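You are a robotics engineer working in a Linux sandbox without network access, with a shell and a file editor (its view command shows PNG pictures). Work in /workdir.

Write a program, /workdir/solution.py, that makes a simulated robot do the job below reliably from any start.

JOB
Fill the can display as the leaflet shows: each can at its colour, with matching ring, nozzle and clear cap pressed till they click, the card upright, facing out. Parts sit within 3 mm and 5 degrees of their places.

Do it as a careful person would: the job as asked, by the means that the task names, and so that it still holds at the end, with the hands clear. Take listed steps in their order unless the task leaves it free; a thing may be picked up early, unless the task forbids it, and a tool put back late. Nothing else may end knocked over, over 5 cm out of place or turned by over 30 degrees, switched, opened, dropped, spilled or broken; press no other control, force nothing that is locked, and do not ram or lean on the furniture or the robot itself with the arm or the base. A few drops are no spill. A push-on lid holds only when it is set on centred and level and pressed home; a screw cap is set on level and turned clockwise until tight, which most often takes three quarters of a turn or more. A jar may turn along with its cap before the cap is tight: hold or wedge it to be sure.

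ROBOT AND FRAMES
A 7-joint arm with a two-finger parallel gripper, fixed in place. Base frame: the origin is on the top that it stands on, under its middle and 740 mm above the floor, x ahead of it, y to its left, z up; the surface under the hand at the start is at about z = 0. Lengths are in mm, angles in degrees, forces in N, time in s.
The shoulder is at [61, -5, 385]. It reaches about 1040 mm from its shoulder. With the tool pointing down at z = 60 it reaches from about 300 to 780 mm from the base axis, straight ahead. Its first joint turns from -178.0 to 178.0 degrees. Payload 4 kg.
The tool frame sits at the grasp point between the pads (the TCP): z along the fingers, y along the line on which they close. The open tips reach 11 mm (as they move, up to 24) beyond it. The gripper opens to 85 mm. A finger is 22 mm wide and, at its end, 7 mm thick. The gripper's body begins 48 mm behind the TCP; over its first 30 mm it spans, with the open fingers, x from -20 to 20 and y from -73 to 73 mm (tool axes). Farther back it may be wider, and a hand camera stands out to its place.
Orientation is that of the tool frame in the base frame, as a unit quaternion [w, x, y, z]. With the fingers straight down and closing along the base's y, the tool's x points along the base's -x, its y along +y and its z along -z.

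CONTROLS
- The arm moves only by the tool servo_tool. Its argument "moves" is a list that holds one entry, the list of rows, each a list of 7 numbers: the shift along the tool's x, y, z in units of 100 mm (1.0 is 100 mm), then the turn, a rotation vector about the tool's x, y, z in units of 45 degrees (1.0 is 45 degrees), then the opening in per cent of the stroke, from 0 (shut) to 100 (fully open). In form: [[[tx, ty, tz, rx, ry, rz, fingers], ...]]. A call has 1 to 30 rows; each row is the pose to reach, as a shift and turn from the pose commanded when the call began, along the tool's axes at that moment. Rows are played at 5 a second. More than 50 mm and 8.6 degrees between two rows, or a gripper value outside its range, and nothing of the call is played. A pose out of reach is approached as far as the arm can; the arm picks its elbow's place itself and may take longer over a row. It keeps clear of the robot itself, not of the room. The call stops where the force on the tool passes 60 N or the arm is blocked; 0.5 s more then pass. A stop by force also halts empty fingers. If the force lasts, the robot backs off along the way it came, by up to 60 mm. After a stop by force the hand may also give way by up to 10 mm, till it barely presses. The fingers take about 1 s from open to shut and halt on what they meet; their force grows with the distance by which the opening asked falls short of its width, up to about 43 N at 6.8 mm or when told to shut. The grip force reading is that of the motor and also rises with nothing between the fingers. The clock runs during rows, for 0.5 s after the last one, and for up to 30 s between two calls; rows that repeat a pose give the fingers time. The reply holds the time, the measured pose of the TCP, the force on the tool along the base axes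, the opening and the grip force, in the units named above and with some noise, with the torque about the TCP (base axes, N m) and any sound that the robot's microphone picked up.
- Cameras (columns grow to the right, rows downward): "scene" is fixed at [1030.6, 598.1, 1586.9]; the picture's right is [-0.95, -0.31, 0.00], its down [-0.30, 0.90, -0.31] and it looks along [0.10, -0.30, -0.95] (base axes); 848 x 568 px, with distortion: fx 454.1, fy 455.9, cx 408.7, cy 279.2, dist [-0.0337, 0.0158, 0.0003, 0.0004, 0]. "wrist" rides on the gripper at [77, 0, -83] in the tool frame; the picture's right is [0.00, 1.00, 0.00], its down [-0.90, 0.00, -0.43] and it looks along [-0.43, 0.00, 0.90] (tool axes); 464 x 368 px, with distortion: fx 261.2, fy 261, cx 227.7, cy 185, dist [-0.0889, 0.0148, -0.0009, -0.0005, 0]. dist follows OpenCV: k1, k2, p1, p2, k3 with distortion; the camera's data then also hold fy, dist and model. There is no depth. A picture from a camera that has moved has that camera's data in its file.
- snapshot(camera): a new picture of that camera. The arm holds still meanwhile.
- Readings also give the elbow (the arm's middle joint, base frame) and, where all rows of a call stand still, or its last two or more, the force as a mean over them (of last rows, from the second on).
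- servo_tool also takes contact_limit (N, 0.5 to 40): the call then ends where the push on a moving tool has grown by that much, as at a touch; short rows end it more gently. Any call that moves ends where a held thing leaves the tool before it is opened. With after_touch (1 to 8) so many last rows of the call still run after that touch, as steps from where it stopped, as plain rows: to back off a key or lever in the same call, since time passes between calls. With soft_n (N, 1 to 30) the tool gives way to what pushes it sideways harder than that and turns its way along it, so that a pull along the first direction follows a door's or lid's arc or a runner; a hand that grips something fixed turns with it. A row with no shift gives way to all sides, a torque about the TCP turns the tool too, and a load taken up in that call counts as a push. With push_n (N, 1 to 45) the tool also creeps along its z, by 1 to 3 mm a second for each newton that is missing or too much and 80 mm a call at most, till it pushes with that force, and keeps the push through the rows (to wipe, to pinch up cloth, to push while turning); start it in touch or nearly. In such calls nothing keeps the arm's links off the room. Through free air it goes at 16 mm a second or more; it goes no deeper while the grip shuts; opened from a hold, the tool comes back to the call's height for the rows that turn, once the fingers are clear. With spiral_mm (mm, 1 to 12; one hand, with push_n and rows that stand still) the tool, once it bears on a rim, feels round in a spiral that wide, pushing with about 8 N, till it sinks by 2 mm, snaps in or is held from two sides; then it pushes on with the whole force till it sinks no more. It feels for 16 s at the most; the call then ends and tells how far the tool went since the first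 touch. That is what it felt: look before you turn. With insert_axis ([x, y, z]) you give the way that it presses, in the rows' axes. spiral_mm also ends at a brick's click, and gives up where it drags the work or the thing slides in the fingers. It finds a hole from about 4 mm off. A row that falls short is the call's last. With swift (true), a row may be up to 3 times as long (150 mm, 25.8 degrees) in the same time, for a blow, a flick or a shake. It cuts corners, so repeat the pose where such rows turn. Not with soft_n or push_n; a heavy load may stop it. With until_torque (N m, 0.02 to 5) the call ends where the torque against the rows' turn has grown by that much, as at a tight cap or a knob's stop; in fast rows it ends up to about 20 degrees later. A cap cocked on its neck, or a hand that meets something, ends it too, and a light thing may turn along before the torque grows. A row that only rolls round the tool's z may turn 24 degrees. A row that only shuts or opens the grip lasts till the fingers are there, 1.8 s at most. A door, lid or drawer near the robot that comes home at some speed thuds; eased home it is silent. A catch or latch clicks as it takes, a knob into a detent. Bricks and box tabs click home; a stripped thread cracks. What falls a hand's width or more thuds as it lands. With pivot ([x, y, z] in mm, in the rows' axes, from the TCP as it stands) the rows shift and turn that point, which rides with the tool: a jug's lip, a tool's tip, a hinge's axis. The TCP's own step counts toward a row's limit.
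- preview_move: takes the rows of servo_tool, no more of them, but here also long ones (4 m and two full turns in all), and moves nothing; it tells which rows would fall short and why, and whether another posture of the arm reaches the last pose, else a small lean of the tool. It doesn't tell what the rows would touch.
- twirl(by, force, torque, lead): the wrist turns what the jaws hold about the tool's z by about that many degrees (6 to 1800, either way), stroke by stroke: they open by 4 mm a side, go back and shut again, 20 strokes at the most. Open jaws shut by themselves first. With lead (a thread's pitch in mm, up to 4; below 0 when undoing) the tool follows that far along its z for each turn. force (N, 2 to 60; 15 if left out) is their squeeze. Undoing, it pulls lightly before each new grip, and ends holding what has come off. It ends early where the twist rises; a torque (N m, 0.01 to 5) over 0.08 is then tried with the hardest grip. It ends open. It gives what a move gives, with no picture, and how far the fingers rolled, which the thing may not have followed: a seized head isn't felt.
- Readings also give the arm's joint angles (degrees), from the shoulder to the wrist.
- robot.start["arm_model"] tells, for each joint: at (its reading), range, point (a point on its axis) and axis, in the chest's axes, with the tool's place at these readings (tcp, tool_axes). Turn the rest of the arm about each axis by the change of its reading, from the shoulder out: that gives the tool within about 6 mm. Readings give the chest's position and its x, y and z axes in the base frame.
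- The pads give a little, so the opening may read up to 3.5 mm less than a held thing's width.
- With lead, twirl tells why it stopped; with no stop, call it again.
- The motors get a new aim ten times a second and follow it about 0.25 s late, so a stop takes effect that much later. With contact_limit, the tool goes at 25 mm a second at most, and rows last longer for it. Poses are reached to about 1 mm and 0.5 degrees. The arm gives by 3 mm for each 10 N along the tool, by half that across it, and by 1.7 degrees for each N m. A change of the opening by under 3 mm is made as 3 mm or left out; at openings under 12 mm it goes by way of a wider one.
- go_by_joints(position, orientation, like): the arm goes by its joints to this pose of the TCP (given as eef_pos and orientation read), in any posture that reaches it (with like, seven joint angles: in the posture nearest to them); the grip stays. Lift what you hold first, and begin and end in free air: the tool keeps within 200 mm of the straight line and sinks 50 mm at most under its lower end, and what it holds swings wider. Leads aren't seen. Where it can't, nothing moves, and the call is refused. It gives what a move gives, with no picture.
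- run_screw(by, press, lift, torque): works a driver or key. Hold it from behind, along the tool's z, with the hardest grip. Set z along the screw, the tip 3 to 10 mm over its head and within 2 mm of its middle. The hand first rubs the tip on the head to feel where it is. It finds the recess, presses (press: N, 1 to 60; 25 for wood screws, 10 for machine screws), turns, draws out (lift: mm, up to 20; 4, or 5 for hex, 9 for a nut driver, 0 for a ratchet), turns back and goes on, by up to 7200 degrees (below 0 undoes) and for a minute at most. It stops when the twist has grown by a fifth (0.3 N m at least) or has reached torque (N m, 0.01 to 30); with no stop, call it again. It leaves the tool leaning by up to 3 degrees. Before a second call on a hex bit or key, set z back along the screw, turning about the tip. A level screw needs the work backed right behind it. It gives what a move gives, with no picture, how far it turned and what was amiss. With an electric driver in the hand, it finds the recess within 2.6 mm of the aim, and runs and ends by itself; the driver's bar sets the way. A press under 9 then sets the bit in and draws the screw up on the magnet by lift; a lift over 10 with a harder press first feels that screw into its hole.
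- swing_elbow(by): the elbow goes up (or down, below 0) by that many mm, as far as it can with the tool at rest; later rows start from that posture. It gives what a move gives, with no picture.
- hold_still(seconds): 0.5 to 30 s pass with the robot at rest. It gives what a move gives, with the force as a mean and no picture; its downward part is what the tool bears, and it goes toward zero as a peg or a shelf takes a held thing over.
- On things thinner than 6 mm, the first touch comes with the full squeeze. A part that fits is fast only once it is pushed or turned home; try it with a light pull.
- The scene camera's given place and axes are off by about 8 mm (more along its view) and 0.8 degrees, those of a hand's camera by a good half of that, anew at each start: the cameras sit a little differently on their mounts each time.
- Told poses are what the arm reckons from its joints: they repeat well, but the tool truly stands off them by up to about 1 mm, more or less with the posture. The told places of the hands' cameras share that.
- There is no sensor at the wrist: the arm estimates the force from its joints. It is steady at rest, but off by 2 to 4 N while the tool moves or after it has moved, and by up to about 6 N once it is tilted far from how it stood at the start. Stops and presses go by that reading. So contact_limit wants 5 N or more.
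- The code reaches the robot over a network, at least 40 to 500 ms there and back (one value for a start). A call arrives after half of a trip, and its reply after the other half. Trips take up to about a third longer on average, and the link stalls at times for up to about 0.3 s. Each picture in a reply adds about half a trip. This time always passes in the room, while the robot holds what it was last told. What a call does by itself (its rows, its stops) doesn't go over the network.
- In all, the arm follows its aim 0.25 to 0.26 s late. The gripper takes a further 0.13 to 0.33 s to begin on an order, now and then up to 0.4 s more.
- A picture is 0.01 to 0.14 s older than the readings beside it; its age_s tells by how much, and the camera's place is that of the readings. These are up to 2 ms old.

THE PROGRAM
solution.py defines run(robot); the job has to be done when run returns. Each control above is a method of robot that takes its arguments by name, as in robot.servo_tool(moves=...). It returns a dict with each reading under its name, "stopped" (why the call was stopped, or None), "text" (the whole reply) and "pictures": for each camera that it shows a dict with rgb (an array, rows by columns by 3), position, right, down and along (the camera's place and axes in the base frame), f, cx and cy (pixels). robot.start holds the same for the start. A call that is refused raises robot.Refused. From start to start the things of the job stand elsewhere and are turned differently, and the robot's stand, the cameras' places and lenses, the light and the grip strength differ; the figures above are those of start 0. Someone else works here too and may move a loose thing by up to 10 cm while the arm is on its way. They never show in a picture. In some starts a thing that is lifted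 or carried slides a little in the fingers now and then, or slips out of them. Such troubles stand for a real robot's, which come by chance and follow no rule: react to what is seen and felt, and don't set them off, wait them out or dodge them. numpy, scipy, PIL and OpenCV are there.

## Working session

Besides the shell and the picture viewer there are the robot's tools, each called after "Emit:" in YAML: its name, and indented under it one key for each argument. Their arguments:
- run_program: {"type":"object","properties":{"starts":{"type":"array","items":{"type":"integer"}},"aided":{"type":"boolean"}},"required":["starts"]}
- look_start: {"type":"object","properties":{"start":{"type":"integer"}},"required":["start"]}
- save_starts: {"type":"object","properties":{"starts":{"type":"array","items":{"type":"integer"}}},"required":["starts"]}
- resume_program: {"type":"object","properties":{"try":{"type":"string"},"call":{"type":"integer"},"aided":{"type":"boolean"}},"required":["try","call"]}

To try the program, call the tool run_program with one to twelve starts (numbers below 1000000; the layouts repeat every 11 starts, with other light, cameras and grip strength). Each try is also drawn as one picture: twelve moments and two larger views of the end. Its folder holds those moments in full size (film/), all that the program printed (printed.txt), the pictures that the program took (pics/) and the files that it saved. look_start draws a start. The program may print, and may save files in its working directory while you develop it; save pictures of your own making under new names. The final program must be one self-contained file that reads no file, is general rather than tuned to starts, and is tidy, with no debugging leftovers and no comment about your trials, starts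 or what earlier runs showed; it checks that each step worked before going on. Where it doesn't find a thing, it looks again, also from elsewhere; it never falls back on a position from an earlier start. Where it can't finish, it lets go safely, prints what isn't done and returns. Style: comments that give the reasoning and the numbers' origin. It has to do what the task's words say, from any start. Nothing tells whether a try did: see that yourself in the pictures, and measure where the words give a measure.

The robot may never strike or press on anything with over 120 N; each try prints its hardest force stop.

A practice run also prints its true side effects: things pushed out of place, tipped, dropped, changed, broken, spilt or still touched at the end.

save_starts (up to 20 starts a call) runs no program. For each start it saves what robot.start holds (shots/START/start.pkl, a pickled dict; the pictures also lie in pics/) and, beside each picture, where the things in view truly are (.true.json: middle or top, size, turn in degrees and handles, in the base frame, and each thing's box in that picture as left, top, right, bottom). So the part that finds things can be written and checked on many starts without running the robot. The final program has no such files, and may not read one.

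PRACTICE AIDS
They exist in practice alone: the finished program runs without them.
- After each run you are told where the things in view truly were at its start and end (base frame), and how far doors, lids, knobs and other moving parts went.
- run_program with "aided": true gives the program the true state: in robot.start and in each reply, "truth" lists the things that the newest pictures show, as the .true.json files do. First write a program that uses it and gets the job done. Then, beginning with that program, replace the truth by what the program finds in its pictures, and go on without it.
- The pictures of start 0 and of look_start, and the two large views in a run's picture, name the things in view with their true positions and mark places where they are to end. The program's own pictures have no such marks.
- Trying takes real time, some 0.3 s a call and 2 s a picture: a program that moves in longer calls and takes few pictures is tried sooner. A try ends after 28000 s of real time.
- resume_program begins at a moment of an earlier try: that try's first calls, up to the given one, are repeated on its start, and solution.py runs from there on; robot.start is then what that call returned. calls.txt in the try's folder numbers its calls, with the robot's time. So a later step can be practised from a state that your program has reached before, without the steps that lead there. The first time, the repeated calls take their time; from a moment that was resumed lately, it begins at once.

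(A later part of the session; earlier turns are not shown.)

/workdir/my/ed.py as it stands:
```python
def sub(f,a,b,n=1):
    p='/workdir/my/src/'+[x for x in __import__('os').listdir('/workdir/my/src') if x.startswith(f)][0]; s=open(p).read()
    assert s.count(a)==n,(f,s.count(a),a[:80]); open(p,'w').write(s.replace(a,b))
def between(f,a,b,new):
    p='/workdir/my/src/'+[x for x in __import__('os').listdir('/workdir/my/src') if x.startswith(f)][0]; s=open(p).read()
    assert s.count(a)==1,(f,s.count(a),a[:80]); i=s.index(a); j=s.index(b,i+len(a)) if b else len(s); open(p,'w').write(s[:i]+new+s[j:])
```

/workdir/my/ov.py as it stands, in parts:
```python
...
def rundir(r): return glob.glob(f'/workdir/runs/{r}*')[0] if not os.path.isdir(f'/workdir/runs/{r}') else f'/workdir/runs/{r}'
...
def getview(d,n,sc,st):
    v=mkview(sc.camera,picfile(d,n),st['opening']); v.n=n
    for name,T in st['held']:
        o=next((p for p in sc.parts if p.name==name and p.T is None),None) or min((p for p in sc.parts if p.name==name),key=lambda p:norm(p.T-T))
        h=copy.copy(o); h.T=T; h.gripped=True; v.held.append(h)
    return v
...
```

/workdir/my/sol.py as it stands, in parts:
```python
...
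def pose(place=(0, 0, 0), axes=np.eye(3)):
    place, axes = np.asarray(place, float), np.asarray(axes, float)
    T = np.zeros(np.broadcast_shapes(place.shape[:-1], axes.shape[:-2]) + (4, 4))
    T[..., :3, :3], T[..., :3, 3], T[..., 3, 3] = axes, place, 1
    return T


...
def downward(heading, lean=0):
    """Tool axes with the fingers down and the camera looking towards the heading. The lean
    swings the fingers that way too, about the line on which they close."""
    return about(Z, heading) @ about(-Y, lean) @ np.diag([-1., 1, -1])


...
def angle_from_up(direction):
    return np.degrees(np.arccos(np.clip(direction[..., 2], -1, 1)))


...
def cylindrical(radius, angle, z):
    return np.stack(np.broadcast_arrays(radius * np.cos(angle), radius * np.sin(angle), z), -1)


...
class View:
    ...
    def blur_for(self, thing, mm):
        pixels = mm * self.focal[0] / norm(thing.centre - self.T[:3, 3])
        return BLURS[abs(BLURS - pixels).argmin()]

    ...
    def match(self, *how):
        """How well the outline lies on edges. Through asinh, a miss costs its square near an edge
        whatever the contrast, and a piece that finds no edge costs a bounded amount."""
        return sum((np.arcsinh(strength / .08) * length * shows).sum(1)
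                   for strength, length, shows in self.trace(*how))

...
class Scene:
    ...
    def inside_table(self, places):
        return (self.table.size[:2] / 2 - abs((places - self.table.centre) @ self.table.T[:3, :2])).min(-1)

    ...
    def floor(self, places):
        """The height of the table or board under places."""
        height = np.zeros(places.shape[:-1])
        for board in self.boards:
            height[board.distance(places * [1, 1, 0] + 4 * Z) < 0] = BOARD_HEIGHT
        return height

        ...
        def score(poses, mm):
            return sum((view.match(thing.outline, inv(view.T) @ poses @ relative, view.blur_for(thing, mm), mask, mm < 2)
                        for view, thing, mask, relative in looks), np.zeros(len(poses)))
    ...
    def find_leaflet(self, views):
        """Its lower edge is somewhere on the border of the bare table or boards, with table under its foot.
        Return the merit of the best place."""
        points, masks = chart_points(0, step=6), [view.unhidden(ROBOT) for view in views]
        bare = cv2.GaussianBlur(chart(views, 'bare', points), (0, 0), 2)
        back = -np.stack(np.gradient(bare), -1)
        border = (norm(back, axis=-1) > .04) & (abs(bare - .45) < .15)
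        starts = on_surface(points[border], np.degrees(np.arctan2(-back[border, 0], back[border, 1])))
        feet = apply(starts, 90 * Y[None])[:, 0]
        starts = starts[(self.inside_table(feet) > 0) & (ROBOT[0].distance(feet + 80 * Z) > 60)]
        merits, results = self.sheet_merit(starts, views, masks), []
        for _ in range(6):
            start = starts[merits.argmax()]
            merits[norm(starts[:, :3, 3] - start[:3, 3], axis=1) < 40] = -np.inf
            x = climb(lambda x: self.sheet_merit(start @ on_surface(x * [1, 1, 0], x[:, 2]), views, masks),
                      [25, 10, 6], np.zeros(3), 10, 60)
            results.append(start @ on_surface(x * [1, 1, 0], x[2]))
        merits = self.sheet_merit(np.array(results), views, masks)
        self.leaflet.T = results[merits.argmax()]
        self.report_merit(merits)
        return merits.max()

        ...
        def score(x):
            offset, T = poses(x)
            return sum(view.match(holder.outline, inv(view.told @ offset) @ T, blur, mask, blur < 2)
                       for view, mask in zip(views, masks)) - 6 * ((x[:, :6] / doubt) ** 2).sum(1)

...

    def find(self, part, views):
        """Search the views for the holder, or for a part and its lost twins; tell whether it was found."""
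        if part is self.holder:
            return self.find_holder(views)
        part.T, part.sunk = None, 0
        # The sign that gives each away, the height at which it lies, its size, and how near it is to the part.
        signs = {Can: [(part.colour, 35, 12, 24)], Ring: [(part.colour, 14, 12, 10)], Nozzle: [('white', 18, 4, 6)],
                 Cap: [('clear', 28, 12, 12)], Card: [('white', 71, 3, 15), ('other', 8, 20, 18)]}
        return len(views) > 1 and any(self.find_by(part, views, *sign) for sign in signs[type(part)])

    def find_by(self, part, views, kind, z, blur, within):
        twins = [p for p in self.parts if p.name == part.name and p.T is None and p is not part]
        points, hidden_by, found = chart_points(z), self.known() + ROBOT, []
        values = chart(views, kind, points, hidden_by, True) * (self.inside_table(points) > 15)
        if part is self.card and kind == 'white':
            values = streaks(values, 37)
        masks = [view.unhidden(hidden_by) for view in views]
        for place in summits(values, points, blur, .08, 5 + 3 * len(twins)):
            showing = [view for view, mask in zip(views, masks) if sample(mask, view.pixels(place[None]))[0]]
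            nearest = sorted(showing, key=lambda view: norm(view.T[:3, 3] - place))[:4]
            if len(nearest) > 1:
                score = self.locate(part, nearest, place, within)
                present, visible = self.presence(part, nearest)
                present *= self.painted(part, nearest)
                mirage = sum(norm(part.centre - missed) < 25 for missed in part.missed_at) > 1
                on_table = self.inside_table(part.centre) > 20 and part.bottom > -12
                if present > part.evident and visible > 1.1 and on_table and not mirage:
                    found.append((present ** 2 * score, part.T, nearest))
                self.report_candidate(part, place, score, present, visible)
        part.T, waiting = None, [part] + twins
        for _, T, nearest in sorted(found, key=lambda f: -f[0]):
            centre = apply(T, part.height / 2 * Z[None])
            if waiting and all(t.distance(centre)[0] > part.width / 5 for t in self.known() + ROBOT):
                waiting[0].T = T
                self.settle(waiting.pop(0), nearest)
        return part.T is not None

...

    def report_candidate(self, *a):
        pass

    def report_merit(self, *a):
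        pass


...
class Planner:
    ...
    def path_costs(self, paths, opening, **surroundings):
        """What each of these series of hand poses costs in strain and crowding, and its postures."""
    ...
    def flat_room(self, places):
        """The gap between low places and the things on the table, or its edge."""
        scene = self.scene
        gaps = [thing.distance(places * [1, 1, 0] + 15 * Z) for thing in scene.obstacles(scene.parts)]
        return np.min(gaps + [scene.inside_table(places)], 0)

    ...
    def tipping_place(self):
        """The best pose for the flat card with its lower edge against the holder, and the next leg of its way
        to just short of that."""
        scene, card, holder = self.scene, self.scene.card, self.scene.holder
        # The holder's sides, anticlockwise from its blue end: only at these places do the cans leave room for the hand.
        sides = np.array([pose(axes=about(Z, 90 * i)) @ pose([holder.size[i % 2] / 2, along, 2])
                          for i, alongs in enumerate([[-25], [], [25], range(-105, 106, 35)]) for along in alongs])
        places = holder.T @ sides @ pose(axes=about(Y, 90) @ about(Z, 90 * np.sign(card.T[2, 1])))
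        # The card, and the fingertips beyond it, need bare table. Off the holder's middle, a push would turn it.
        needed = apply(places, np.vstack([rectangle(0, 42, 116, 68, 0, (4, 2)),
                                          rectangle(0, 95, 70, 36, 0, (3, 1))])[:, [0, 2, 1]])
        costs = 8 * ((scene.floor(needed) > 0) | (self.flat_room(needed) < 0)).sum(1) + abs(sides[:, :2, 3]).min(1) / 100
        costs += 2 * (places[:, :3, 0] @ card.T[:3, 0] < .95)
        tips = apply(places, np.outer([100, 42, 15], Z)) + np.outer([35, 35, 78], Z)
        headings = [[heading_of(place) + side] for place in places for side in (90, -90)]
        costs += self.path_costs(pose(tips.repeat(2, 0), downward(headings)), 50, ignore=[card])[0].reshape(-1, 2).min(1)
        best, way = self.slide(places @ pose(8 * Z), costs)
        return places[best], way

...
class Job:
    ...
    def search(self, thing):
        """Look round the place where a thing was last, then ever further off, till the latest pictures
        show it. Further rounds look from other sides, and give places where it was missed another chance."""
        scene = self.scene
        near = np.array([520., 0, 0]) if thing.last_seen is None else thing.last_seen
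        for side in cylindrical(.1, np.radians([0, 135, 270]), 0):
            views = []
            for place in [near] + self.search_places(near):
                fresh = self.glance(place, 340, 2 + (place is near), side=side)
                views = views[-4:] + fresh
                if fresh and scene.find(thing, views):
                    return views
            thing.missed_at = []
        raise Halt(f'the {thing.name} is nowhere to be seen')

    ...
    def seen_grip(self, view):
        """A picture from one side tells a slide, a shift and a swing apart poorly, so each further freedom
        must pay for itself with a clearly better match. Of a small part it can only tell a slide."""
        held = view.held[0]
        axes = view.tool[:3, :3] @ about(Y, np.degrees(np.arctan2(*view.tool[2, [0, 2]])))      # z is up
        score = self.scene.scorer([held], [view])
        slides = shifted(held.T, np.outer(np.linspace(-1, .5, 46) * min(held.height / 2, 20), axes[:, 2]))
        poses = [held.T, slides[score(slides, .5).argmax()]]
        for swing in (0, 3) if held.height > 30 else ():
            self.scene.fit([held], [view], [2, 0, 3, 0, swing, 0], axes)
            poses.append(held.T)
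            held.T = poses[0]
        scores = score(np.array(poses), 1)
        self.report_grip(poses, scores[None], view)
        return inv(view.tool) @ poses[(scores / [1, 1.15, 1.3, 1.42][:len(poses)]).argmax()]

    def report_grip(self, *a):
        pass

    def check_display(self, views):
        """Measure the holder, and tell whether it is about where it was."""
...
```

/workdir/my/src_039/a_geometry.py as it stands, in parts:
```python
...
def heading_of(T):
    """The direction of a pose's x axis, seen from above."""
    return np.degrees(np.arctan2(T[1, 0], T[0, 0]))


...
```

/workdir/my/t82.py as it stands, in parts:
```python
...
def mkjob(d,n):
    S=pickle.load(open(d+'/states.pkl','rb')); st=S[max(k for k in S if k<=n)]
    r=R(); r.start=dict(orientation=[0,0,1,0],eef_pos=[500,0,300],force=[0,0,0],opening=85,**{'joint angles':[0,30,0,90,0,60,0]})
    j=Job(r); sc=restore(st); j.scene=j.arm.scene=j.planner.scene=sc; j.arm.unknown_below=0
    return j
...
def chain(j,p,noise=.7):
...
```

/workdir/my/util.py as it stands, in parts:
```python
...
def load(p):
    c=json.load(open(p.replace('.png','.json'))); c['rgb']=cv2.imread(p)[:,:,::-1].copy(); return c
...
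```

View /workdir/my/a.png

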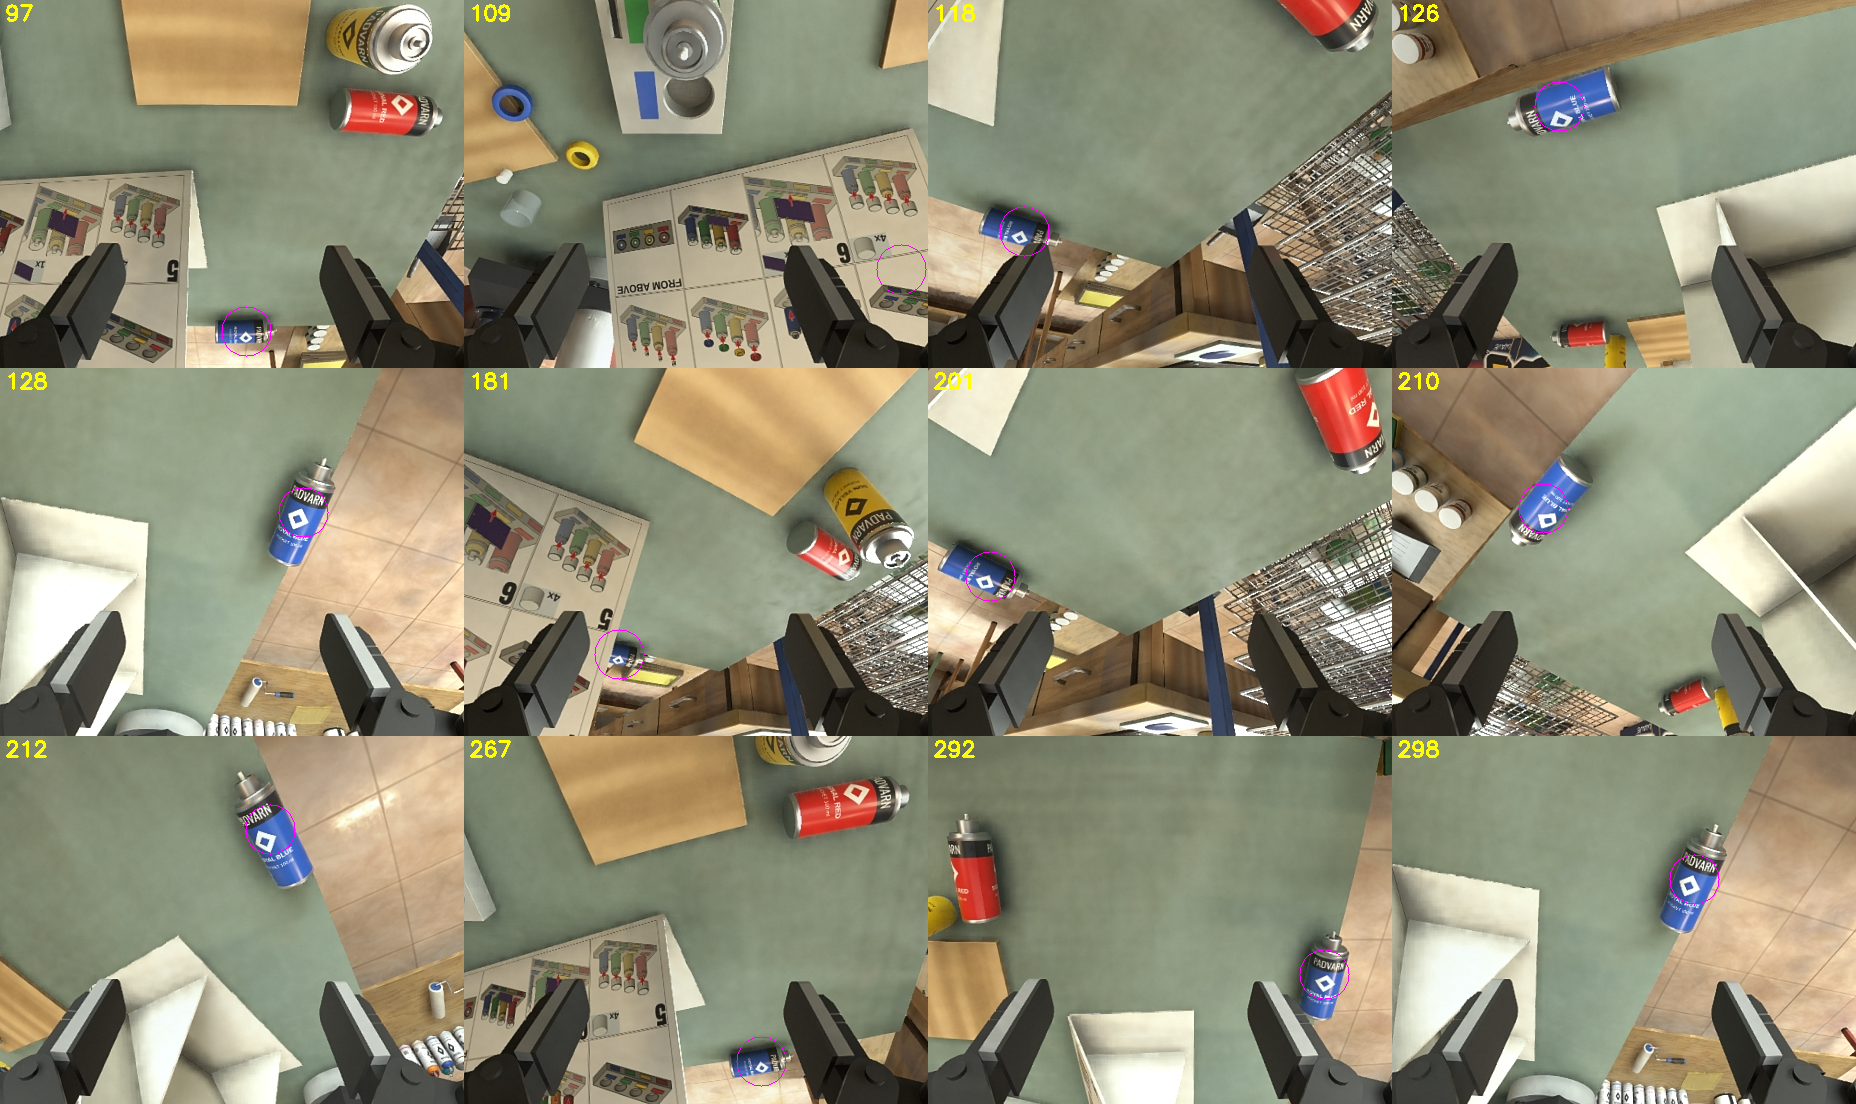

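```bash
cd /workdir/my && cat > t84.py <<'E'
import pickle,glob,numpy as np
from off import *
for d in sorted(glob.glob('/workdir/runs/039_*')+glob.glob('/workdir/runs/036_*')):
    try: S=pickle.load(open(d+'/states.pkl','rb'))
    except Exception as e: continue
    T,s=S[max(S)]['table']; print(d[-11:],int(d.split('start')[1])%11,np.round(T[:2,3]),np.round(s[:2]),round(heading_of(T)%180))
E
python t84.py; cat src/a_geometry.py src/c_armmodel.py src/f_arm.py
```

```text
036_start44 0 [292. 125.] [1261.  802.] 90
036_start45 1 [509. -92.] [1283.  805.] 133
036_start46 2 [507. -96.] [1248.  807.] 134
036_start47 3 [367.  47.] [1269.  801.] 134
036_start48 4 [436. -24.] [1266.  805.] 134
036_start49 5 [507. -98.] [1257.  802.] 135
036_start50 6 [154. 326.] [1267.  789.] 90
036_start51 7 [187. 305.] [1312.  859.] 92
036_start52 8 [505. -94.] [1259.  809.] 134
036_start53 9 [467.  -1.] [1255.  732.] 134
036_start54 10 [333.  61.] [1257.  804.] 46
036_start55 0 [291. 121.] [1263.  809.] 90
039_start76 10 [330.  62.] [1256.  797.] 46
039_start77 0 [294. 129.] [1277.  815.] 90
039_start78 1 [505. -99.] [1263.  800.] 134
039_start79 2 [506. -97.] [1263.  809.] 134
039_start80 3 [368.  47.] [1273.  808.] 135
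039_start81 4 [439. -21.] [1266.  812.] 134
039_start82 5 [508. -94.] [1253.  807.] 135
039_start83 6 [154. 325.] [1259.  784.] 90
039_start84 7 [157. 327.] [1280.  790.] 90
039_start85 8 [505. -96.] [1253.  810.] 134
039_start86 9 [464.   5.] [1277.  734.] 133
039_start87 10 [331.  62.] [1265.  811.] 46
"""Fill the can display: cans, rings, nozzles, caps and last the card, in the leaflet's order.

Everything is found with the wrist camera, by laying the outlines of known shapes over its
pictures. Lengths are in mm, angles in degrees, forces in N; poses are 4x4 matrices in the base
frame, and most functions take whole stacks of them at once.
"""
import copy
import itertools

import cv2
import numpy as np
from numpy.linalg import inv, norm
from scipy.spatial.transform import Rotation

X, Y, Z = np.eye(3)
HEADINGS = np.arange(0, 360, 15)
RANDOM = np.random.default_rng(0)


class Trouble(Exception):
    """A step did not work out, but may be tried again; the message says which."""


class Halt(Exception):
    """It is not safe, or of no use, to go on."""


# ---------------------------------------------------------------------------------- geometry

def pose(place=(0, 0, 0), axes=np.eye(3)):
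    place, axes = np.asarray(place, float), np.asarray(axes, float)
    T = np.zeros(np.broadcast_shapes(place.shape[:-1], axes.shape[:-2]) + (4, 4))
    T[..., :3, :3], T[..., :3, 3], T[..., 3, 3] = axes, place, 1
    return T


def spin(vector):
    """The rotation matrix of a rotation vector."""
    vector = np.asarray(vector, float)
    axes = Rotation.from_rotvec(vector.reshape(-1, 3), degrees=True).as_matrix()
    return axes.reshape(vector.shape[:-1] + (3, 3))


def about(axis, angle):
    return spin(np.multiply.outer(angle, axis))


def turn_between(A, B):
    """The rotation vector from pose A to pose B, in A's axes."""
    return Rotation.from_matrix(A[:3, :3].T @ B[:3, :3]).as_rotvec(degrees=True)


def downward(heading, lean=0):
    """Tool axes with the fingers down and the camera looking towards the heading. The lean
    swings the fingers that way too, about the line on which they close."""
    return about(Z, heading) @ about(-Y, lean) @ np.diag([-1., 1, -1])


def apply(T, points):
    return points @ np.swapaxes(T[..., :3, :3], -1, -2) + T[..., None, :3, 3]


def shifted(T, by):
    return pose(T[..., :3, 3] + by, T[..., :3, :3])


def angle_from_up(direction):
    return np.degrees(np.arccos(np.clip(direction[..., 2], -1, 1)))


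def heading_of(T):
    """The direction of a pose's x axis, seen from above."""
    return np.degrees(np.arctan2(T[1, 0], T[0, 0]))


def grid(*values):
    """All combinations of the given values, as one flat array for each of them."""
    return [a.ravel() for a in np.meshgrid(*values, indexing='ij')]


def climb(score, spread, x, rounds, tries):
    """Maximise a score of stacked vectors by the cross-entropy method: try a random cloud round x,
    move to its best sixth and take that sixth's shape for the next cloud."""
    shape = np.diag(spread)
    for _ in range(rounds):
        steps = RANDOM.standard_normal((tries, len(x))) @ shape
        steps[0] = 0
        best = steps[np.argsort(-score(x + steps))[:tries // 6]]
        x = x + best.mean(0)
        shape = np.linalg.qr(np.vstack([best * .85 / len(best) ** .5, shape * .4]), mode='r')
    return x


# ------------------------------------------------------------------------- the arm as a model
# Links and ranges are those of robot.start['arm_model'], set out for the arm standing straight up.

SHOULDER = np.array([60, 0, 384.8])
UPPER_ARM, FOREARM, WRIST_TO_TCP = 420.8, 314.4, 309.5
JOINT_AXES = (Z, Y, -Z, Y, -Z, Y, -Z)
# The first two joints keep the arm in front, since the robot's mast stands behind the shoulder.
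JOINT_LOW = np.array([-97, -8, -170, 8, -168, -112, -168])
JOINT_HIGH = np.array([97, 122, 170, 141, 168, 112, 168])
CAMERA = pose([77, 0, -83.7], about(-Y, 25.5) @ about(Z, 90))
# The plate that carries the arm, the foot under it and the arm's first link, as the wrist camera shows them.
ROBOT = [Thing('plate', pose([15, 47, 68]), (214, 340, 37)), Thing('foot', pose(), (224, 224, 68)),
         Thing('column', pose([60, 0, 0]), (96, 96, 440))]


def forward(joints):
    """The tool's pose, and the places of the elbow and the wrist."""
    axes, chain = np.eye(3), []
    for i, axis in enumerate(JOINT_AXES):
        axes = axes @ about(axis, joints[..., i])
        chain.append(axes[..., 2])
    elbow = SHOULDER + UPPER_ARM * chain[1]
    wrist = elbow + FOREARM * chain[3]
    return pose(wrist + WRIST_TO_TCP * chain[5], axes @ about(Z, 180)), elbow, wrist


def postures(T):
    """The two sets of joint angles (the wrist bent either way) that reach a pose with the elbow
    straight up, or NaN. They stand along the last axis but one."""
    x, y, z = np.moveaxis(T[..., :3, 3] - WRIST_TO_TCP * T[..., :3, 2] - SHOULDER, -1, 0)
    cosine = (x * x + y * y + z * z - UPPER_ARM ** 2 - FOREARM ** 2) / (2 * UPPER_ARM * FOREARM)
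    bend = np.arccos(np.clip(cosine, -1, 1))
    pitch = np.arctan2(np.hypot(x, y), z) - np.arctan2(np.sin(bend), UPPER_ARM / FOREARM + np.cos(bend))
    swing, pitch, bend = np.degrees([np.arctan2(y, x), pitch, bend])
    rest = about(-Y, pitch + bend) @ about(-Z, swing) @ T[..., :3, :3] @ about(Z, 180)
    twist = -np.degrees(np.arctan2(rest[..., 1, 2], rest[..., 0, 2]))
    roll = -np.degrees(np.arctan2(rest[..., 2, 1], -rest[..., 2, 0]))
    one = np.stack([swing, pitch, 0 * x, bend, twist, angle_from_up(rest[..., 2]), roll], -1)
    both = np.stack([one, one * [1, 1, 1, 1, 1, -1, 1] + [0, 0, 0, 0, 180, 0, 180]], -2)
    both = (both + 180) % 360 - 180
    both[((both < JOINT_LOW) | (both > JOINT_HIGH)).any(-1)] = np.nan
    return both


def strain(joints):
    """A cost for postures near a joint's end or a singularity, where straight moves and the force
    estimate go wrong. About 1 is worth avoiding; unreachable is infinite."""
    to_end = np.minimum(joints - JOINT_LOW, JOINT_HIGH - joints)
    cost = (np.maximum(1 - to_end / [20, 12, 20, 16, 40, 15, 40], 0) ** 2).sum(-1) * 2
    cost += np.maximum(1 - abs(joints[..., 5]) / 20, 0) + abs(joints[..., [4, 6]]).sum(-1) / 600
    return np.nan_to_num(cost, nan=np.inf, posinf=np.inf)


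def easiest(T):
    """The least strained posture for each pose, and its strain."""
    both = postures(T)
    cost = strain(both)
    return np.take_along_axis(both, cost.argmin(-1)[..., None, None], -2)[..., 0, :], cost.min(-1)


def knuckle(opening):
    """The y and z of a finger's inner joint: it rides on a 57.5 mm link from (13.2, -77.5) and lies
    7.5 mm outside the pad. The fingertip is 44.5 mm further along z."""
    y = opening / 2 + 7.5
    return y, (57.5 ** 2 - (y - 13.2) ** 2) ** .5 - 77.5


def fingertip(opening):
    return knuckle(opening)[1] + 44.5


def hand_balls(opening, pads=True):
    """The hand as balls (x, y, z, radius) in the tool frame."""
    y, z = knuckle(opening)
    swing = np.arctan2(z + 77.5, y - 13.2) - np.radians(55)
    elbow = np.array([30.6, -83.5]) + 31.7 * np.array([np.cos(swing), np.sin(swing)])
    joint = np.array([y + 18, z - 6.5])
    finger = [(x, *p, 8) for p in np.linspace(joint, elbow, 5) for x in (-5.5, 5.5)]
    finger += [(x, *p, 6) for p in np.linspace([y, z], [13.2, -77.5], 3)[:2] for x in (-13.5, 0, 13.5)]
    finger += [(x, y + 8, z + 2, 8) for x in (-5.5, 5.5)]
    if pads:
        finger += [(x, y - 7.5 + r, z + dz, r) for r, dz in ((3.5, 41), (4, 33), (5.5, 24), (6.5, 14))
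                   for x in (r - 11, 0, 11 - r)]
    finger = np.array(finger)
    body = [(0, -22, -72, 22), (0, 22, -72, 22), (0, 0, -72, 24), (0, -48, -85, 16), (0, 48, -85, 16),
            (0, 0, -100, 40), (0, 0, -130, 42), (0, 0, -165, 47), (0, 0, -210, 47), (0, 0, -260, 50),
            (-38, 0, -102, 26), (82, 0, -101, 22), (58, 0, -115, 20),        # plug and camera
            (56, -26, -153, 28), (56, 26, -153, 28)]                         # the arm's own camera bar
    return np.vstack([finger, finger * [1, -1, 1, 1], body])


# ------------------------------------------------------------------------------------ moving

STROKE = 85
TOUCH = 7           # the force estimate is off by up to 4 N in motion, so a touch must be firmer than that
BERTH = 45          # the room that the arm leaves round things on its way


class Dropped(Trouble):
    """The part is no longer between the fingers."""


class Arm:
    """Moves the robot, clear of all that the scene holds. T is the tool's measured pose and aim the
    commanded one; the load is the part in the fingers, and grip its pose in the tool frame."""

    def __init__(self, robot, scene):
        self.robot, self.scene = robot, scene
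        self.load = self.grip = None
        self.asked = 100
        self.clicks = 0
        self.unknown_below = 290        # until they are found, things may reach as high as the leaflet
        self.note(robot.start)

    def note(self, reply, aim=None):
        w, *xyz = reply['orientation']
        self.T = pose(reply['eef_pos'], Rotation.from_quat([*xyz, w]).as_matrix())
        self.aim = self.T if aim is None or reply.get('stopped') else aim
        self.joints, self.opening = np.array(reply['joint angles']), reply['opening']
        self.force = np.array(reply.get('mean force', reply['force']))
        self.clicks += any(sound in str(reply.get('heard')) for sound in ('snap', 'click'))
        # The pads give by up to 3.5 mm.
        if self.load and self.opening < max(self.load.width - 4, self.load.width * .4):
            part, self.load = self.load, None
            part.last_seen, part.last_pose = self.T[:3, 3] * [1, 1, 0], self.T @ self.grip
            raise Dropped(f'the {part.name} slipped out of the fingers')
        return reply.get('stopped')

    def look(self):
        view = View(self.scene.camera, self.robot.snapshot(camera='wrist')['pictures']['wrist'], self.opening)
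        if self.load:
            held = copy.copy(self.load)
            held.T = view.tool @ self.grip
            view.held = [held]
        return view

    # -- room

    def clearance(self, joints, opening=None, loaded=True, ignore=(), floor=0):
        """The least gap between the arm, in each of these postures, and anything else."""
        balls = hand_balls(self.opening if opening is None else opening)
        if loaded and self.load:
            balls = np.vstack([balls, np.c_[apply(self.grip, self.load.balls()[:, :3]), self.load.balls()[:, 3]]])
        tools, elbows, wrists = forward(joints)
        forearm = np.stack([wrists + (elbows - wrists) * k for k in (0, .25, .5)], 1)
        centres = np.concatenate([apply(tools, balls[:, :3]), forearm], 1)
        radii = np.r_[balls[:, 3], [52] * 3]
        below = [centres[..., 2] - max(floor, self.unknown_below)] + [b.distance(centres) for b in self.scene.boards]
        gaps = np.min(below, 0) - radii
        # The height of a surface is known far better than the place of a thing.
        gaps = np.minimum(gaps * 8, gaps + 14)
        if self.scene.table is not None:
            gaps = np.minimum(gaps, self.scene.inside_room(centres) - radii)
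        low, high = centres.min((0, 1)), centres.max((0, 1))
        for thing in self.scene.obstacles(ignore):
            if norm(thing.centre - thing.centre.clip(low, high)) < norm(thing.size) + 52 + BERTH:
                gaps = np.minimum(gaps, thing.distance(centres) - radii)
        return gaps.min(1)

    def raised(self, joints):
        """The posture itself and higher ones like it, drawn in where the arm is too short."""
        T = forward(joints)[0]
        inward = (SHOULDER - T[:3, 3]) * [1, 1, 0]
        result = [joints]
        for rise in (50, 120, 200, 300):
            options = postures(shifted(T, rise * Z + np.outer([0, .08, .16, .25, -.2, -.5], inward)))
            for pair in options:
                change = np.nan_to_num(abs(pair - joints).max(1), nan=np.inf)
                if change.min() < 100:
                    result.append(pair[change.argmin()])
                    break
        return result

    def route(self, goal):
        """The shortest chain of straight joint moves that keeps its berth, less near its two ends."""
        ends = np.array([self.joints, goal])
        end_places, end_gaps = forward(ends)[0][:, :3, 3], self.clearance(ends)
        nodes = self.raised(self.joints), self.raised(goal)
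        checked = {}

        def lack(a, b):
            key = a.tobytes(), b.tobytes()
            if key not in checked:
                path = np.linspace(a, b, int(abs(b - a).max() / 2.5) + 2)
                away = norm(forward(path)[0][:, None, :3, 3] - end_places, axis=-1)
                wanted = np.minimum((end_gaps * .8 + away * .2).min(1), BERTH)
                gaps = self.clearance(path)
                checked[key] = np.inf if gaps.min() < min(5, end_gaps.min() - 2) else (wanted - gaps).max()
            return checked[key]

        # With the upper arm upright and the forearm level, the hand is above everything.
        hubs = ends.copy()
        hubs[:, 1:4] = 5, 0, 85
        chains = [[self.joints] + [a] * (i > 0) + list(hubs[via]) + [b] * (j > 0) + [goal]
                  for (i, a), (j, b) in itertools.product(*map(enumerate, nodes)) for via in ([], [0], [1], [0, 1])]
        chains.sort(key=lambda chain: (abs(np.diff(chain, axis=0)).max(1) + 25).sum())
        best, least = None, np.inf
        for chain in chains:
            worst = max(lack(a, b) for a, b in zip(chain, chain[1:]))
            if worst < least:
                best, least = chain, worst
            if least <= 0:
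                break
        if best is None:
            raise Trouble('no clear way for the arm')
        return best

    # -- moves

    def travel(self, goal):
        """Go to a posture, round whatever is in the way."""
        chain = self.route(goal)
        for a, b in zip(chain, chain[1:]):
            self.swing(a, b)

    def swing(self, start, end):
        """Make a straight joint move. go_by_joints refuses one whose arc is too wide or too deep, or takes
        a way of its own, so such a move is halved. The servo, which picks the elbow's place itself, stands
        in for short moves only."""
        poses = forward(np.linspace(start, end, 9))[0]
        places, (*xyz, w) = poses[:, :3, 3], Rotation.from_matrix(poses[-1, :3, :3]).as_quat().tolist()
        arc = places - np.linspace(places[0], places[-1], 9)
        halve = norm(arc, axis=1).max() > 100 or places[:, 2].min() < places[[0, -1], 2].min() - 30
        try:
            stopped = halve or self.note(self.robot.go_by_joints(
                position=places[-1].tolist(), orientation=[w, *xyz], like=end.tolist()), poses[-1])
        except self.robot.Refused:
            halve = abs(end - start).max() > 20
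            stopped = halve or self.follow(poses[1:])
        if halve:
            self.swing(start, (start + end) / 2)
            self.swing((start + end) / 2, end)
        elif norm(self.force) > 20 or 'force' in str(stopped) or 'blocked' in str(stopped):
            raise Halt('the arm ran into something')
        elif stopped or norm(self.T[:3, 3] - places[-1]) > 25:
            raise Trouble('the arm did not get through')

    def play(self, poses, **options):
        rows = [[*(inv(self.aim) @ T)[:3, 3] / 100, *turn_between(self.aim, T) / 45, self.asked] for T in poses]
        return self.note(self.robot.servo_tool(moves=[np.array(rows).tolist()], **options), poses[-1])

    def follow(self, corners, step=40, rest=1, **options):
        """Go along straight lines through poses, and rest there for some rows as the motors catch up."""
        poses = []
        for a, b in zip([self.aim, *corners], corners):
            shift, turn = b[:3, 3] - a[:3, 3], turn_between(a, b)
            count = int(max(norm(shift) / step, norm(turn) / 7)) + 1
            poses += [pose(a[:3, 3] + shift * k, a[:3, :3] @ spin(turn * k)) for k in np.arange(1, count + 1) / count]
        while len(poses) + rest > 30:
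            stopped = self.play(poses[:20], **options)
            if stopped:
                return stopped
            poses = poses[20:]
        return self.play(poses + poses[-1:] * rest, **options)

    def reach(self, T):
        """Go straight to a pose. Each new aim is missed by up to 0.5 mm along each axis, at random,
        so only a larger miss is worth correcting."""
        start, rest = self.aim, self.force
        for _ in range(3):
            stopped = self.follow([T], step=25, rest=2)
            if abs(self.T - T)[:3, 3].max() < 1 and norm(turn_between(self.T, T)) < 1:
                return
            self.aim = self.T
            if stopped or norm(self.force - rest) > TOUCH + 2:
                self.follow([start], step=25)
                raise Trouble('the hand met something on its way')
        if norm((self.T - T)[:3, 3]) > 4:
            raise Trouble('the hand fell short of its place')

    def rise(self, by):
        self.follow([shifted(self.aim, by * Z)], step=25)

    def feel(self, T):
        """Move slowly to a pose, and tell whether something was touched on the way."""
        start = self.aim
        touched = bool(self.follow([T], step=4, rest=2, contact_limit=TOUCH))
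        if touched:
            # The aim stays on the line, as far along as the tool got.
            way = (T - start)[:3, 3]
            self.aim = pose(start[:3, 3] + way * (way @ (self.T - start)[:3, 3]) / (way @ way), T[:3, :3])
        return touched

    def press(self, force):
        """Push straight down till a click or that force, then take the load off. Tell if it clicked."""
        clicks = self.clicks
        self.play([self.aim] * 3)
        start, rest = self.aim, self.force[2]
        while self.clicks == clicks and self.force[2] - rest < force and self.aim[2, 3] > start[2, 3] - 30:
            # The arm gives 1 mm for 1.7 N, and partly sideways, which would drag the light holder along.
            sideways = (.7 * (start - self.T)[:2, 3]).clip(-1, 1)
            if self.play([shifted(self.aim, [*sideways, -2.5])] * 3):
                break
        self.play([shifted(start, (self.T - start)[2, 3] * Z)] * 3)
        return self.clicks > clicks

    def fingers(self, opening):
        self.asked = min(100 * opening / STROKE, 100)
        self.play([self.aim] * 2)

    def take(self, part):
        """Shut the fingers on a part where the scene has it."""
        self.fingers(0)
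        if not max(part.width - 4, part.width * .4) < self.opening < part.width + 3:
            self.fingers(part.width + 2 * PLAY)
            raise Trouble(f'the fingers did not close on the {part.name}')
        self.load, self.grip = part, squared(inv(self.T) @ part.T, part)
        part.T, part.sunk = None, 0

    def release(self, play=6):
        part, self.load = self.load, None
        part.T = part.last_pose = self.T @ self.grip
        self.fingers(part.width + 2 * play)


def squared(grip, part):
    """A part's pose in the tool frame, as flat pads leave it: in the middle and square to them."""
    pitch = np.degrees(np.arctan2(grip[0, 2], grip[2, 2]))
    facing = 180 * (not part.round and grip[1, 1] < 0)
    return pose(grip[:3, 3] * [1, 0, 1], about(Y, pitch) @ about(Z, facing))
```

```bash
cd /workdir/my && cat > e40.py <<'E'
from ed import *
sub('e','''    def find(self, part, views):
        """Search the views for the holder, or for a part and its lost twins; tell whether it was found."""''','''    def find(self, part, views, margin=20):
        """Search the views for the holder, or for a part and its lost twins, at least this far from the
        table's edge; tell whether it was found."""''')
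sub('e','any(self.find_by(part, views, *sign) for','any(self.find_by(part, views, margin, *sign) for')
sub('e','def find_by(self, part, views, kind, z, blur, within):','def find_by(self, part, views, margin, kind, z, blur, within):')
sub('e','(self.inside_table(points) > 15)','(self.inside_table(points) > margin - 5)')
sub('e','self.inside_table(part.centre) > 20 and','self.inside_table(part.centre) > margin and')
sub('h','''        show it. Further rounds look from other sides, and give places where it was missed another chance."""''',
'''        show it. Further rounds look from other sides, and give places where it was missed another chance.
        They also go beyond the table as it is known: the leaflet can hide 70 mm of it, and a part may roll there."""''')
sub('h','for side in cylindrical(.1, np.radians([0, 135, 270]), 0):','for side, margin in zip(cylindrical(.1, np.radians([0, 135, 270]), 0), (20, -80, -80)):')
sub('h','if fresh and scene.find(thing, views):','if fresh and scene.find(thing, views, margin):')
# hooks out of the source
sub('e','                self.report_candidate(part, place, score, present, visible)\n','')
sub('e','        self.report_merit(merits)\n','')
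between('e','\n    def report_candidate(self',None,'')
sub('h','        self.report_grip(poses, scores[None], view)\n','')
sub('h','''    def report_grip(self, *a):
        pass

''','')
E
python e40.py; tail -5 src/e_scene.py; cat > build.py <<'E'
import glob,sys
fs=sorted(glob.glob('/workdir/my/src/[a-y]_*.py')); s=''.join(open(f).read() for f in fs)
open('/workdir/my/sol.py','w').write(s)
HOOKS=[("                    found.append((present ** 2 * score, part.T, nearest))\n","                self.report_candidate(part, place, score, present, visible)\n"),
("        self.leaflet.T = results[merits.argmax()]\n","        self.report_merit(merits)\n"),
("        scores = score(np.array(poses), 1)\n","        self.report_grip(poses, scores[None], view)\n")]
if len(sys.argv)>1:
    if sys.argv[1]!='final':
        for a,b in HOOKS:
            assert s.count(a)==1,a
            s=s.replace(a,a+b)
        s+='\n\n'+''.join(open(f'/workdir/my/src/z_{n}.py').read() for n in sys.argv[1:])
    open('/workdir/solution.py','w').write(s)
E
python build.py debug; awk 'length>120{print FILENAME":"FNR": "$0}' src/[a-h]*.py
cat > t85.py <<'E'
from t82 import *
d=rundir('039_start86'); S=pickle.load(open(d+'/states.pkl','rb'))
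j=mkjob(d,212); sc=j.scene; p=sc.parts[3]
vs=[getview(d,n,sc,S[n]) for n in (205,207,210,212) if n in S]
print(len(vs),sc.find(p,vs,20),sc.find(p,vs,-80),p.centre,angle_from_up(p.T[:3,2]))
chain(j,p)
E
python t85.py
```

```text
            part.T = None
        for kinds in ((Can, Card), (Ring, Cap, Nozzle)):
            for part in {part.name: part for kind in kinds for part in self.parts if isinstance(part, kind)}.values():
                self.find(part, views)
            self.find_boards(views)
src/e_scene.py:76:             return sum((view.match(thing.outline, inv(view.T) @ poses @ relative, view.blur_for(thing, mm), mask, mm < 2)
src/g_plan.py:284:         costs = 8 * ((scene.floor(needed) > 0) | (self.flat_room(needed) < 0)).sum(1) + abs(sides[:, :2, 3]).min(1) / 100
src/g_plan.py:288:         costs += self.path_costs(pose(tips.repeat(2, 0), downward(headings)), 50, ignore=[card])[0].reshape(-1, 2).min(1)
4 False True [ 406.3 -526.6   22.5] 90.00000025465394
   c13.0 lean0 head-222 -> lean0 head-179 [ 510.  -440.    22.5] t90 False 31.5s
   c5.1 lean33 head-179 -> lean60 head-225 [507.9  46.4  70.5] t0 True 0.4s
```

```bash
cd /workdir/my && for s in 76 77 78 79 80 81 82 83 84 85 87; do echo "== $s $(tail -1 ../runs/039_start$s/log.txt | cut -c1-20)"; grep "TROUBLE\|REFUSED\|> search\|find_again\|press_home\|card home\|display False" ../runs/039_start$s/log.txt | sed -E 's/^ *([0-9]+) +([0-9]+)\.[0-9] c *[0-9]+ +/\1 /; s/  +/ /g' | cut -c1-130; done
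```

```text
== 76  553  982.3 c  88  E
459 !! TROUBLE the cap slipped out of the fingers
460 > search cap
551 card home None card [496.2 -81.2 39.5] t4 y123 [-0.2 -2.2 -0.9]
== 77  560  924.5 c  95  E
373 !! TROUBLE the nozzle is no longer where it was
558 card home None card [485.7 79.5 40.2] t3 y-30 [ 0.8 -2.6 -0.3]
== 78  649 1125.0 c 101  E
397 !! TROUBLE the nozzle is no longer where it was
647 card home None card [715.4 115.7 42.2] t3 y124 [ 3.3 -3.2 1.8]
== 79  595 1179.7 c  98  E
229 > press_home blue ring
593 card home None card [671.7 30.7 39.8] t0 y23 [-0.3 -1.1 -0.7]
== 80  544  928.8 c  97  E
542 card home None card [523.1 232.1 39.7] t4 y173 [-0.5 -2.5 -0.7]
== 81  613 1110.1 c 103  E
251 > press_home red ring
367 !! TROUBLE the nozzle is no longer where it was
563 !! TROUBLE the card slipped out of the fingers
564 > search card
611 card home None card [584.5 122.5 40.5] t4 y141 [-1.1 -3.2 0.1]
== 82  733 1488.6 c 120  E
251 > press_home blue ring
389 !! TROUBLE the fingers did not close on the nozzle
704 REFUSED go_by_joints it found no way there; nothing moved
731 card home None card [616.8 11.7 39.3] t0 y-8 [ 0.6 -0.7 -1.2]
== 83  608 1245.1 c  96  E
242 > press_home red ring
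423 !! TROUBLE the cap slipped out of the fingers
424 > search cap
450 REFUSED go_by_joints it found no way there; nothing moved
606 card home None card [357.2 359.5 39.7] t4 y-172 [-1.2 -2.7 -0.7]
== 84  689 1231.6 c  99  E
72 REFUSED go_by_joints it found no way there; nothing moved
219 > search yellow ring
619 REFUSED go_by_joints it found no way there; nothing moved
620 REFUSED go_by_joints it found no way there; nothing moved
687 card home None card [423.2 331.2 40.5] t4 y71 [ 0.1 -2.8 0.1]
== 85  621 1105.9 c  96  E
619 card home None card [617.7 70.8 39.9] t3 y-112 [-0. -2.6 -0.5]
== 87  628 1033.6 c  88  E
23 REFUSED go_by_joints it found no way there; nothing moved
25 REFUSED go_by_joints it found no way there; nothing moved
27 REFUSED go_by_joints it found no way there; nothing moved
30 REFUSED go_by_joints it found no way there; nothing moved
163 !! TROUBLE the yellow ring is no longer where it was
238 > press_home blue ring
283 > press_home red ring
329 > press_home green ring
475 !! TROUBLE the cap is no longer where it was
626 card home None card [494.6 -81. 39.3] t5 y123 [ 1. -2.9 -1.1]
```

```bash
cd /workdir/my && grep -h "card home" ../runs/03[678]*/log.txt | sed -E 's/^ *([0-9]+) +([0-9]+)\.[0-9] c *[0-9]+ +/\1 /; s/  +/ /g' | cut -c1-160; ls ../runs/039_start76/; ls ../runs/039_start76/film | head -20
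```

```text
572 card home True card [486. 77.4 40.7] t3 y-30 ERR [ 0. -2.6 -0.3] tilt 3/0 dyaw-0.3 [-0. -0. 0.3]
611 card home True card [716. 113.2 39.2] t3 y124 ERR [ 1. 0.2 -1.8] tilt 3/0 dyaw-0.3 [ 0. 0. -1.3]
597 card home True card [672.8 30.3 41.1] t3 y23 ERR [ 1.8 -1.7 0.1] tilt 3/0 dyaw-0.1 [ 0. -0. 0.6]
590 card home False card [522.2 231.9 39.9] t0 y-7 ERR [ 0.2 -0.1 -1.1] tilt 0/3 dyaw-180.0 [ 0. 0. -0.6]
591 card home False card [583.5 122.1 40.9] t3 y-39 ERR [ 0.5 1.1 -0.1] tilt 3/0 dyaw-180.0 [ 0. -0. 0.5]
686 card home False card [355.7 361.1 40.7] t4 y8 ERR [-0.3 2.1 -0.3] tilt 4/0 dyaw-179.9 [-0. -0. 0.3]
665 card home False card [421.1 331.8 38.6] t2 y-109 ERR [-1.9 0.8 -2.4] tilt 2/3 dyaw179.9 [ 0. 0. -1.9]
677 card home False card [615.7 68.5 36.8] t4 y67 ERR [-1.3 -1.5 -4.2] tilt 4/3 dyaw179.5 [ 0. -0. -3.6]
574 card home False card [496.2 -80.6 39.7] t1 y-57 ERR [ 0.2 0.4 -1.3] tilt 1/3 dyaw179.8 [ 0. 0. -0.8]
582 card home True card [484. 78.7 40.5] t1 y-30 ERR [-1. -0.3 -0.5] tilt 1/3 dyaw-0.4 [-0. 0. 0.]
947 card home None card [571.2 152.8 39.4] t0 y-150 ERR [ 0.2 0.8 -1.6] tilt 0/3 dyaw0.1 [-0.6 -0.3 -1.1]
838 card home None card [484.4 78.3 40.8] t1 y-30 ERR [-0.6 -0.7 -0.2] tilt 1/3 dyaw-0.3 [ 0.1 -1.7 0.3]
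836 card home None card [672.9 29.3 39.7] t1 y23 ERR [ 0.9 -1.7 -1.3] tilt 1/3 dyaw-0.3 [ 0.6 -0.1 -0.8]
975 card home None card [522.3 231.8 40. ] t4 y173 ERR [ 0.3 0.8 -1. ] tilt 4/0 dyaw-0.1 [ 0. -2.8 -0.4]
calls.txt
ck_115.pkl
ck_139.pkl
ck_180.pkl
ck_210.pkl
ck_241.pkl
ck_272.pkl
ck_305.pkl
ck_337.pkl
ck_366.pkl
ck_395.pkl
ck_41.pkl
ck_419.pkl
ck_443.pkl
ck_488.pkl
ck_516.pkl
ck_66.pkl
ck_90.pkl
film
film.png
log.txt
pics
printed.txt
solution.py
states.pkl
00_0s.png
01_33s.png
02_79s.png
03_153s.png
04_192s.png
05_239s.png
06_330s.png
07_410s.png
08_509s.png
09_628s.png
10_859s.png
11_982s.png
```

```bash
cd /workdir/my && cat > e41.py <<'E'
from ed import *
sub('e','''            return sum((view.match(thing.outline, inv(view.T) @ poses @ relative, view.blur_for(thing, mm), mask, mm < 2)
                        for view, thing, mask, relative in looks), np.zeros(len(poses)))''',
'''            return sum((view.match(thing.outline, inv(view.T) @ poses @ offset, view.blur_for(thing, mm), mask, mm < 2)
                        for view, thing, mask, offset in looks), np.zeros(len(poses)))''')
sub('g','''        costs = 8 * ((scene.floor(needed) > 0) | (self.flat_room(needed) < 0)).sum(1) + abs(sides[:, :2, 3]).min(1) / 100
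        costs += 2 * (places[:, :3, 0] @ card.T[:3, 0] < .95)
''','''        costs = 8. * ((scene.floor(needed) > 0) | (self.flat_room(needed) < 0)).sum(1)
        costs += abs(sides[:, :2, 3]).min(1) / 100 + 2 * (places[:, :3, 0] @ card.T[:3, 0] < .95)
''')
sub('g','''        headings = [[heading_of(place) + side] for place in places for side in (90, -90)]
        costs += self.path_costs(pose(tips.repeat(2, 0), downward(headings)), 50, ignore=[card])[0].reshape(-1, 2).min(1)
''','''        axes = downward([[heading_of(place) + side] for place in places for side in (90, -90)])
        costs += self.path_costs(pose(tips.repeat(2, 0), axes), 50, ignore=[card])[0].reshape(-1, 2).min(1)
''')
E
python e41.py; awk 'length>120{print FILENAME":"FNR": "$0}' src/[a-h]*.py; python build.py debug; python -m pyflakes sol.py 2>/dev/null; python -c "import sol"
```

```text
(no output)
```

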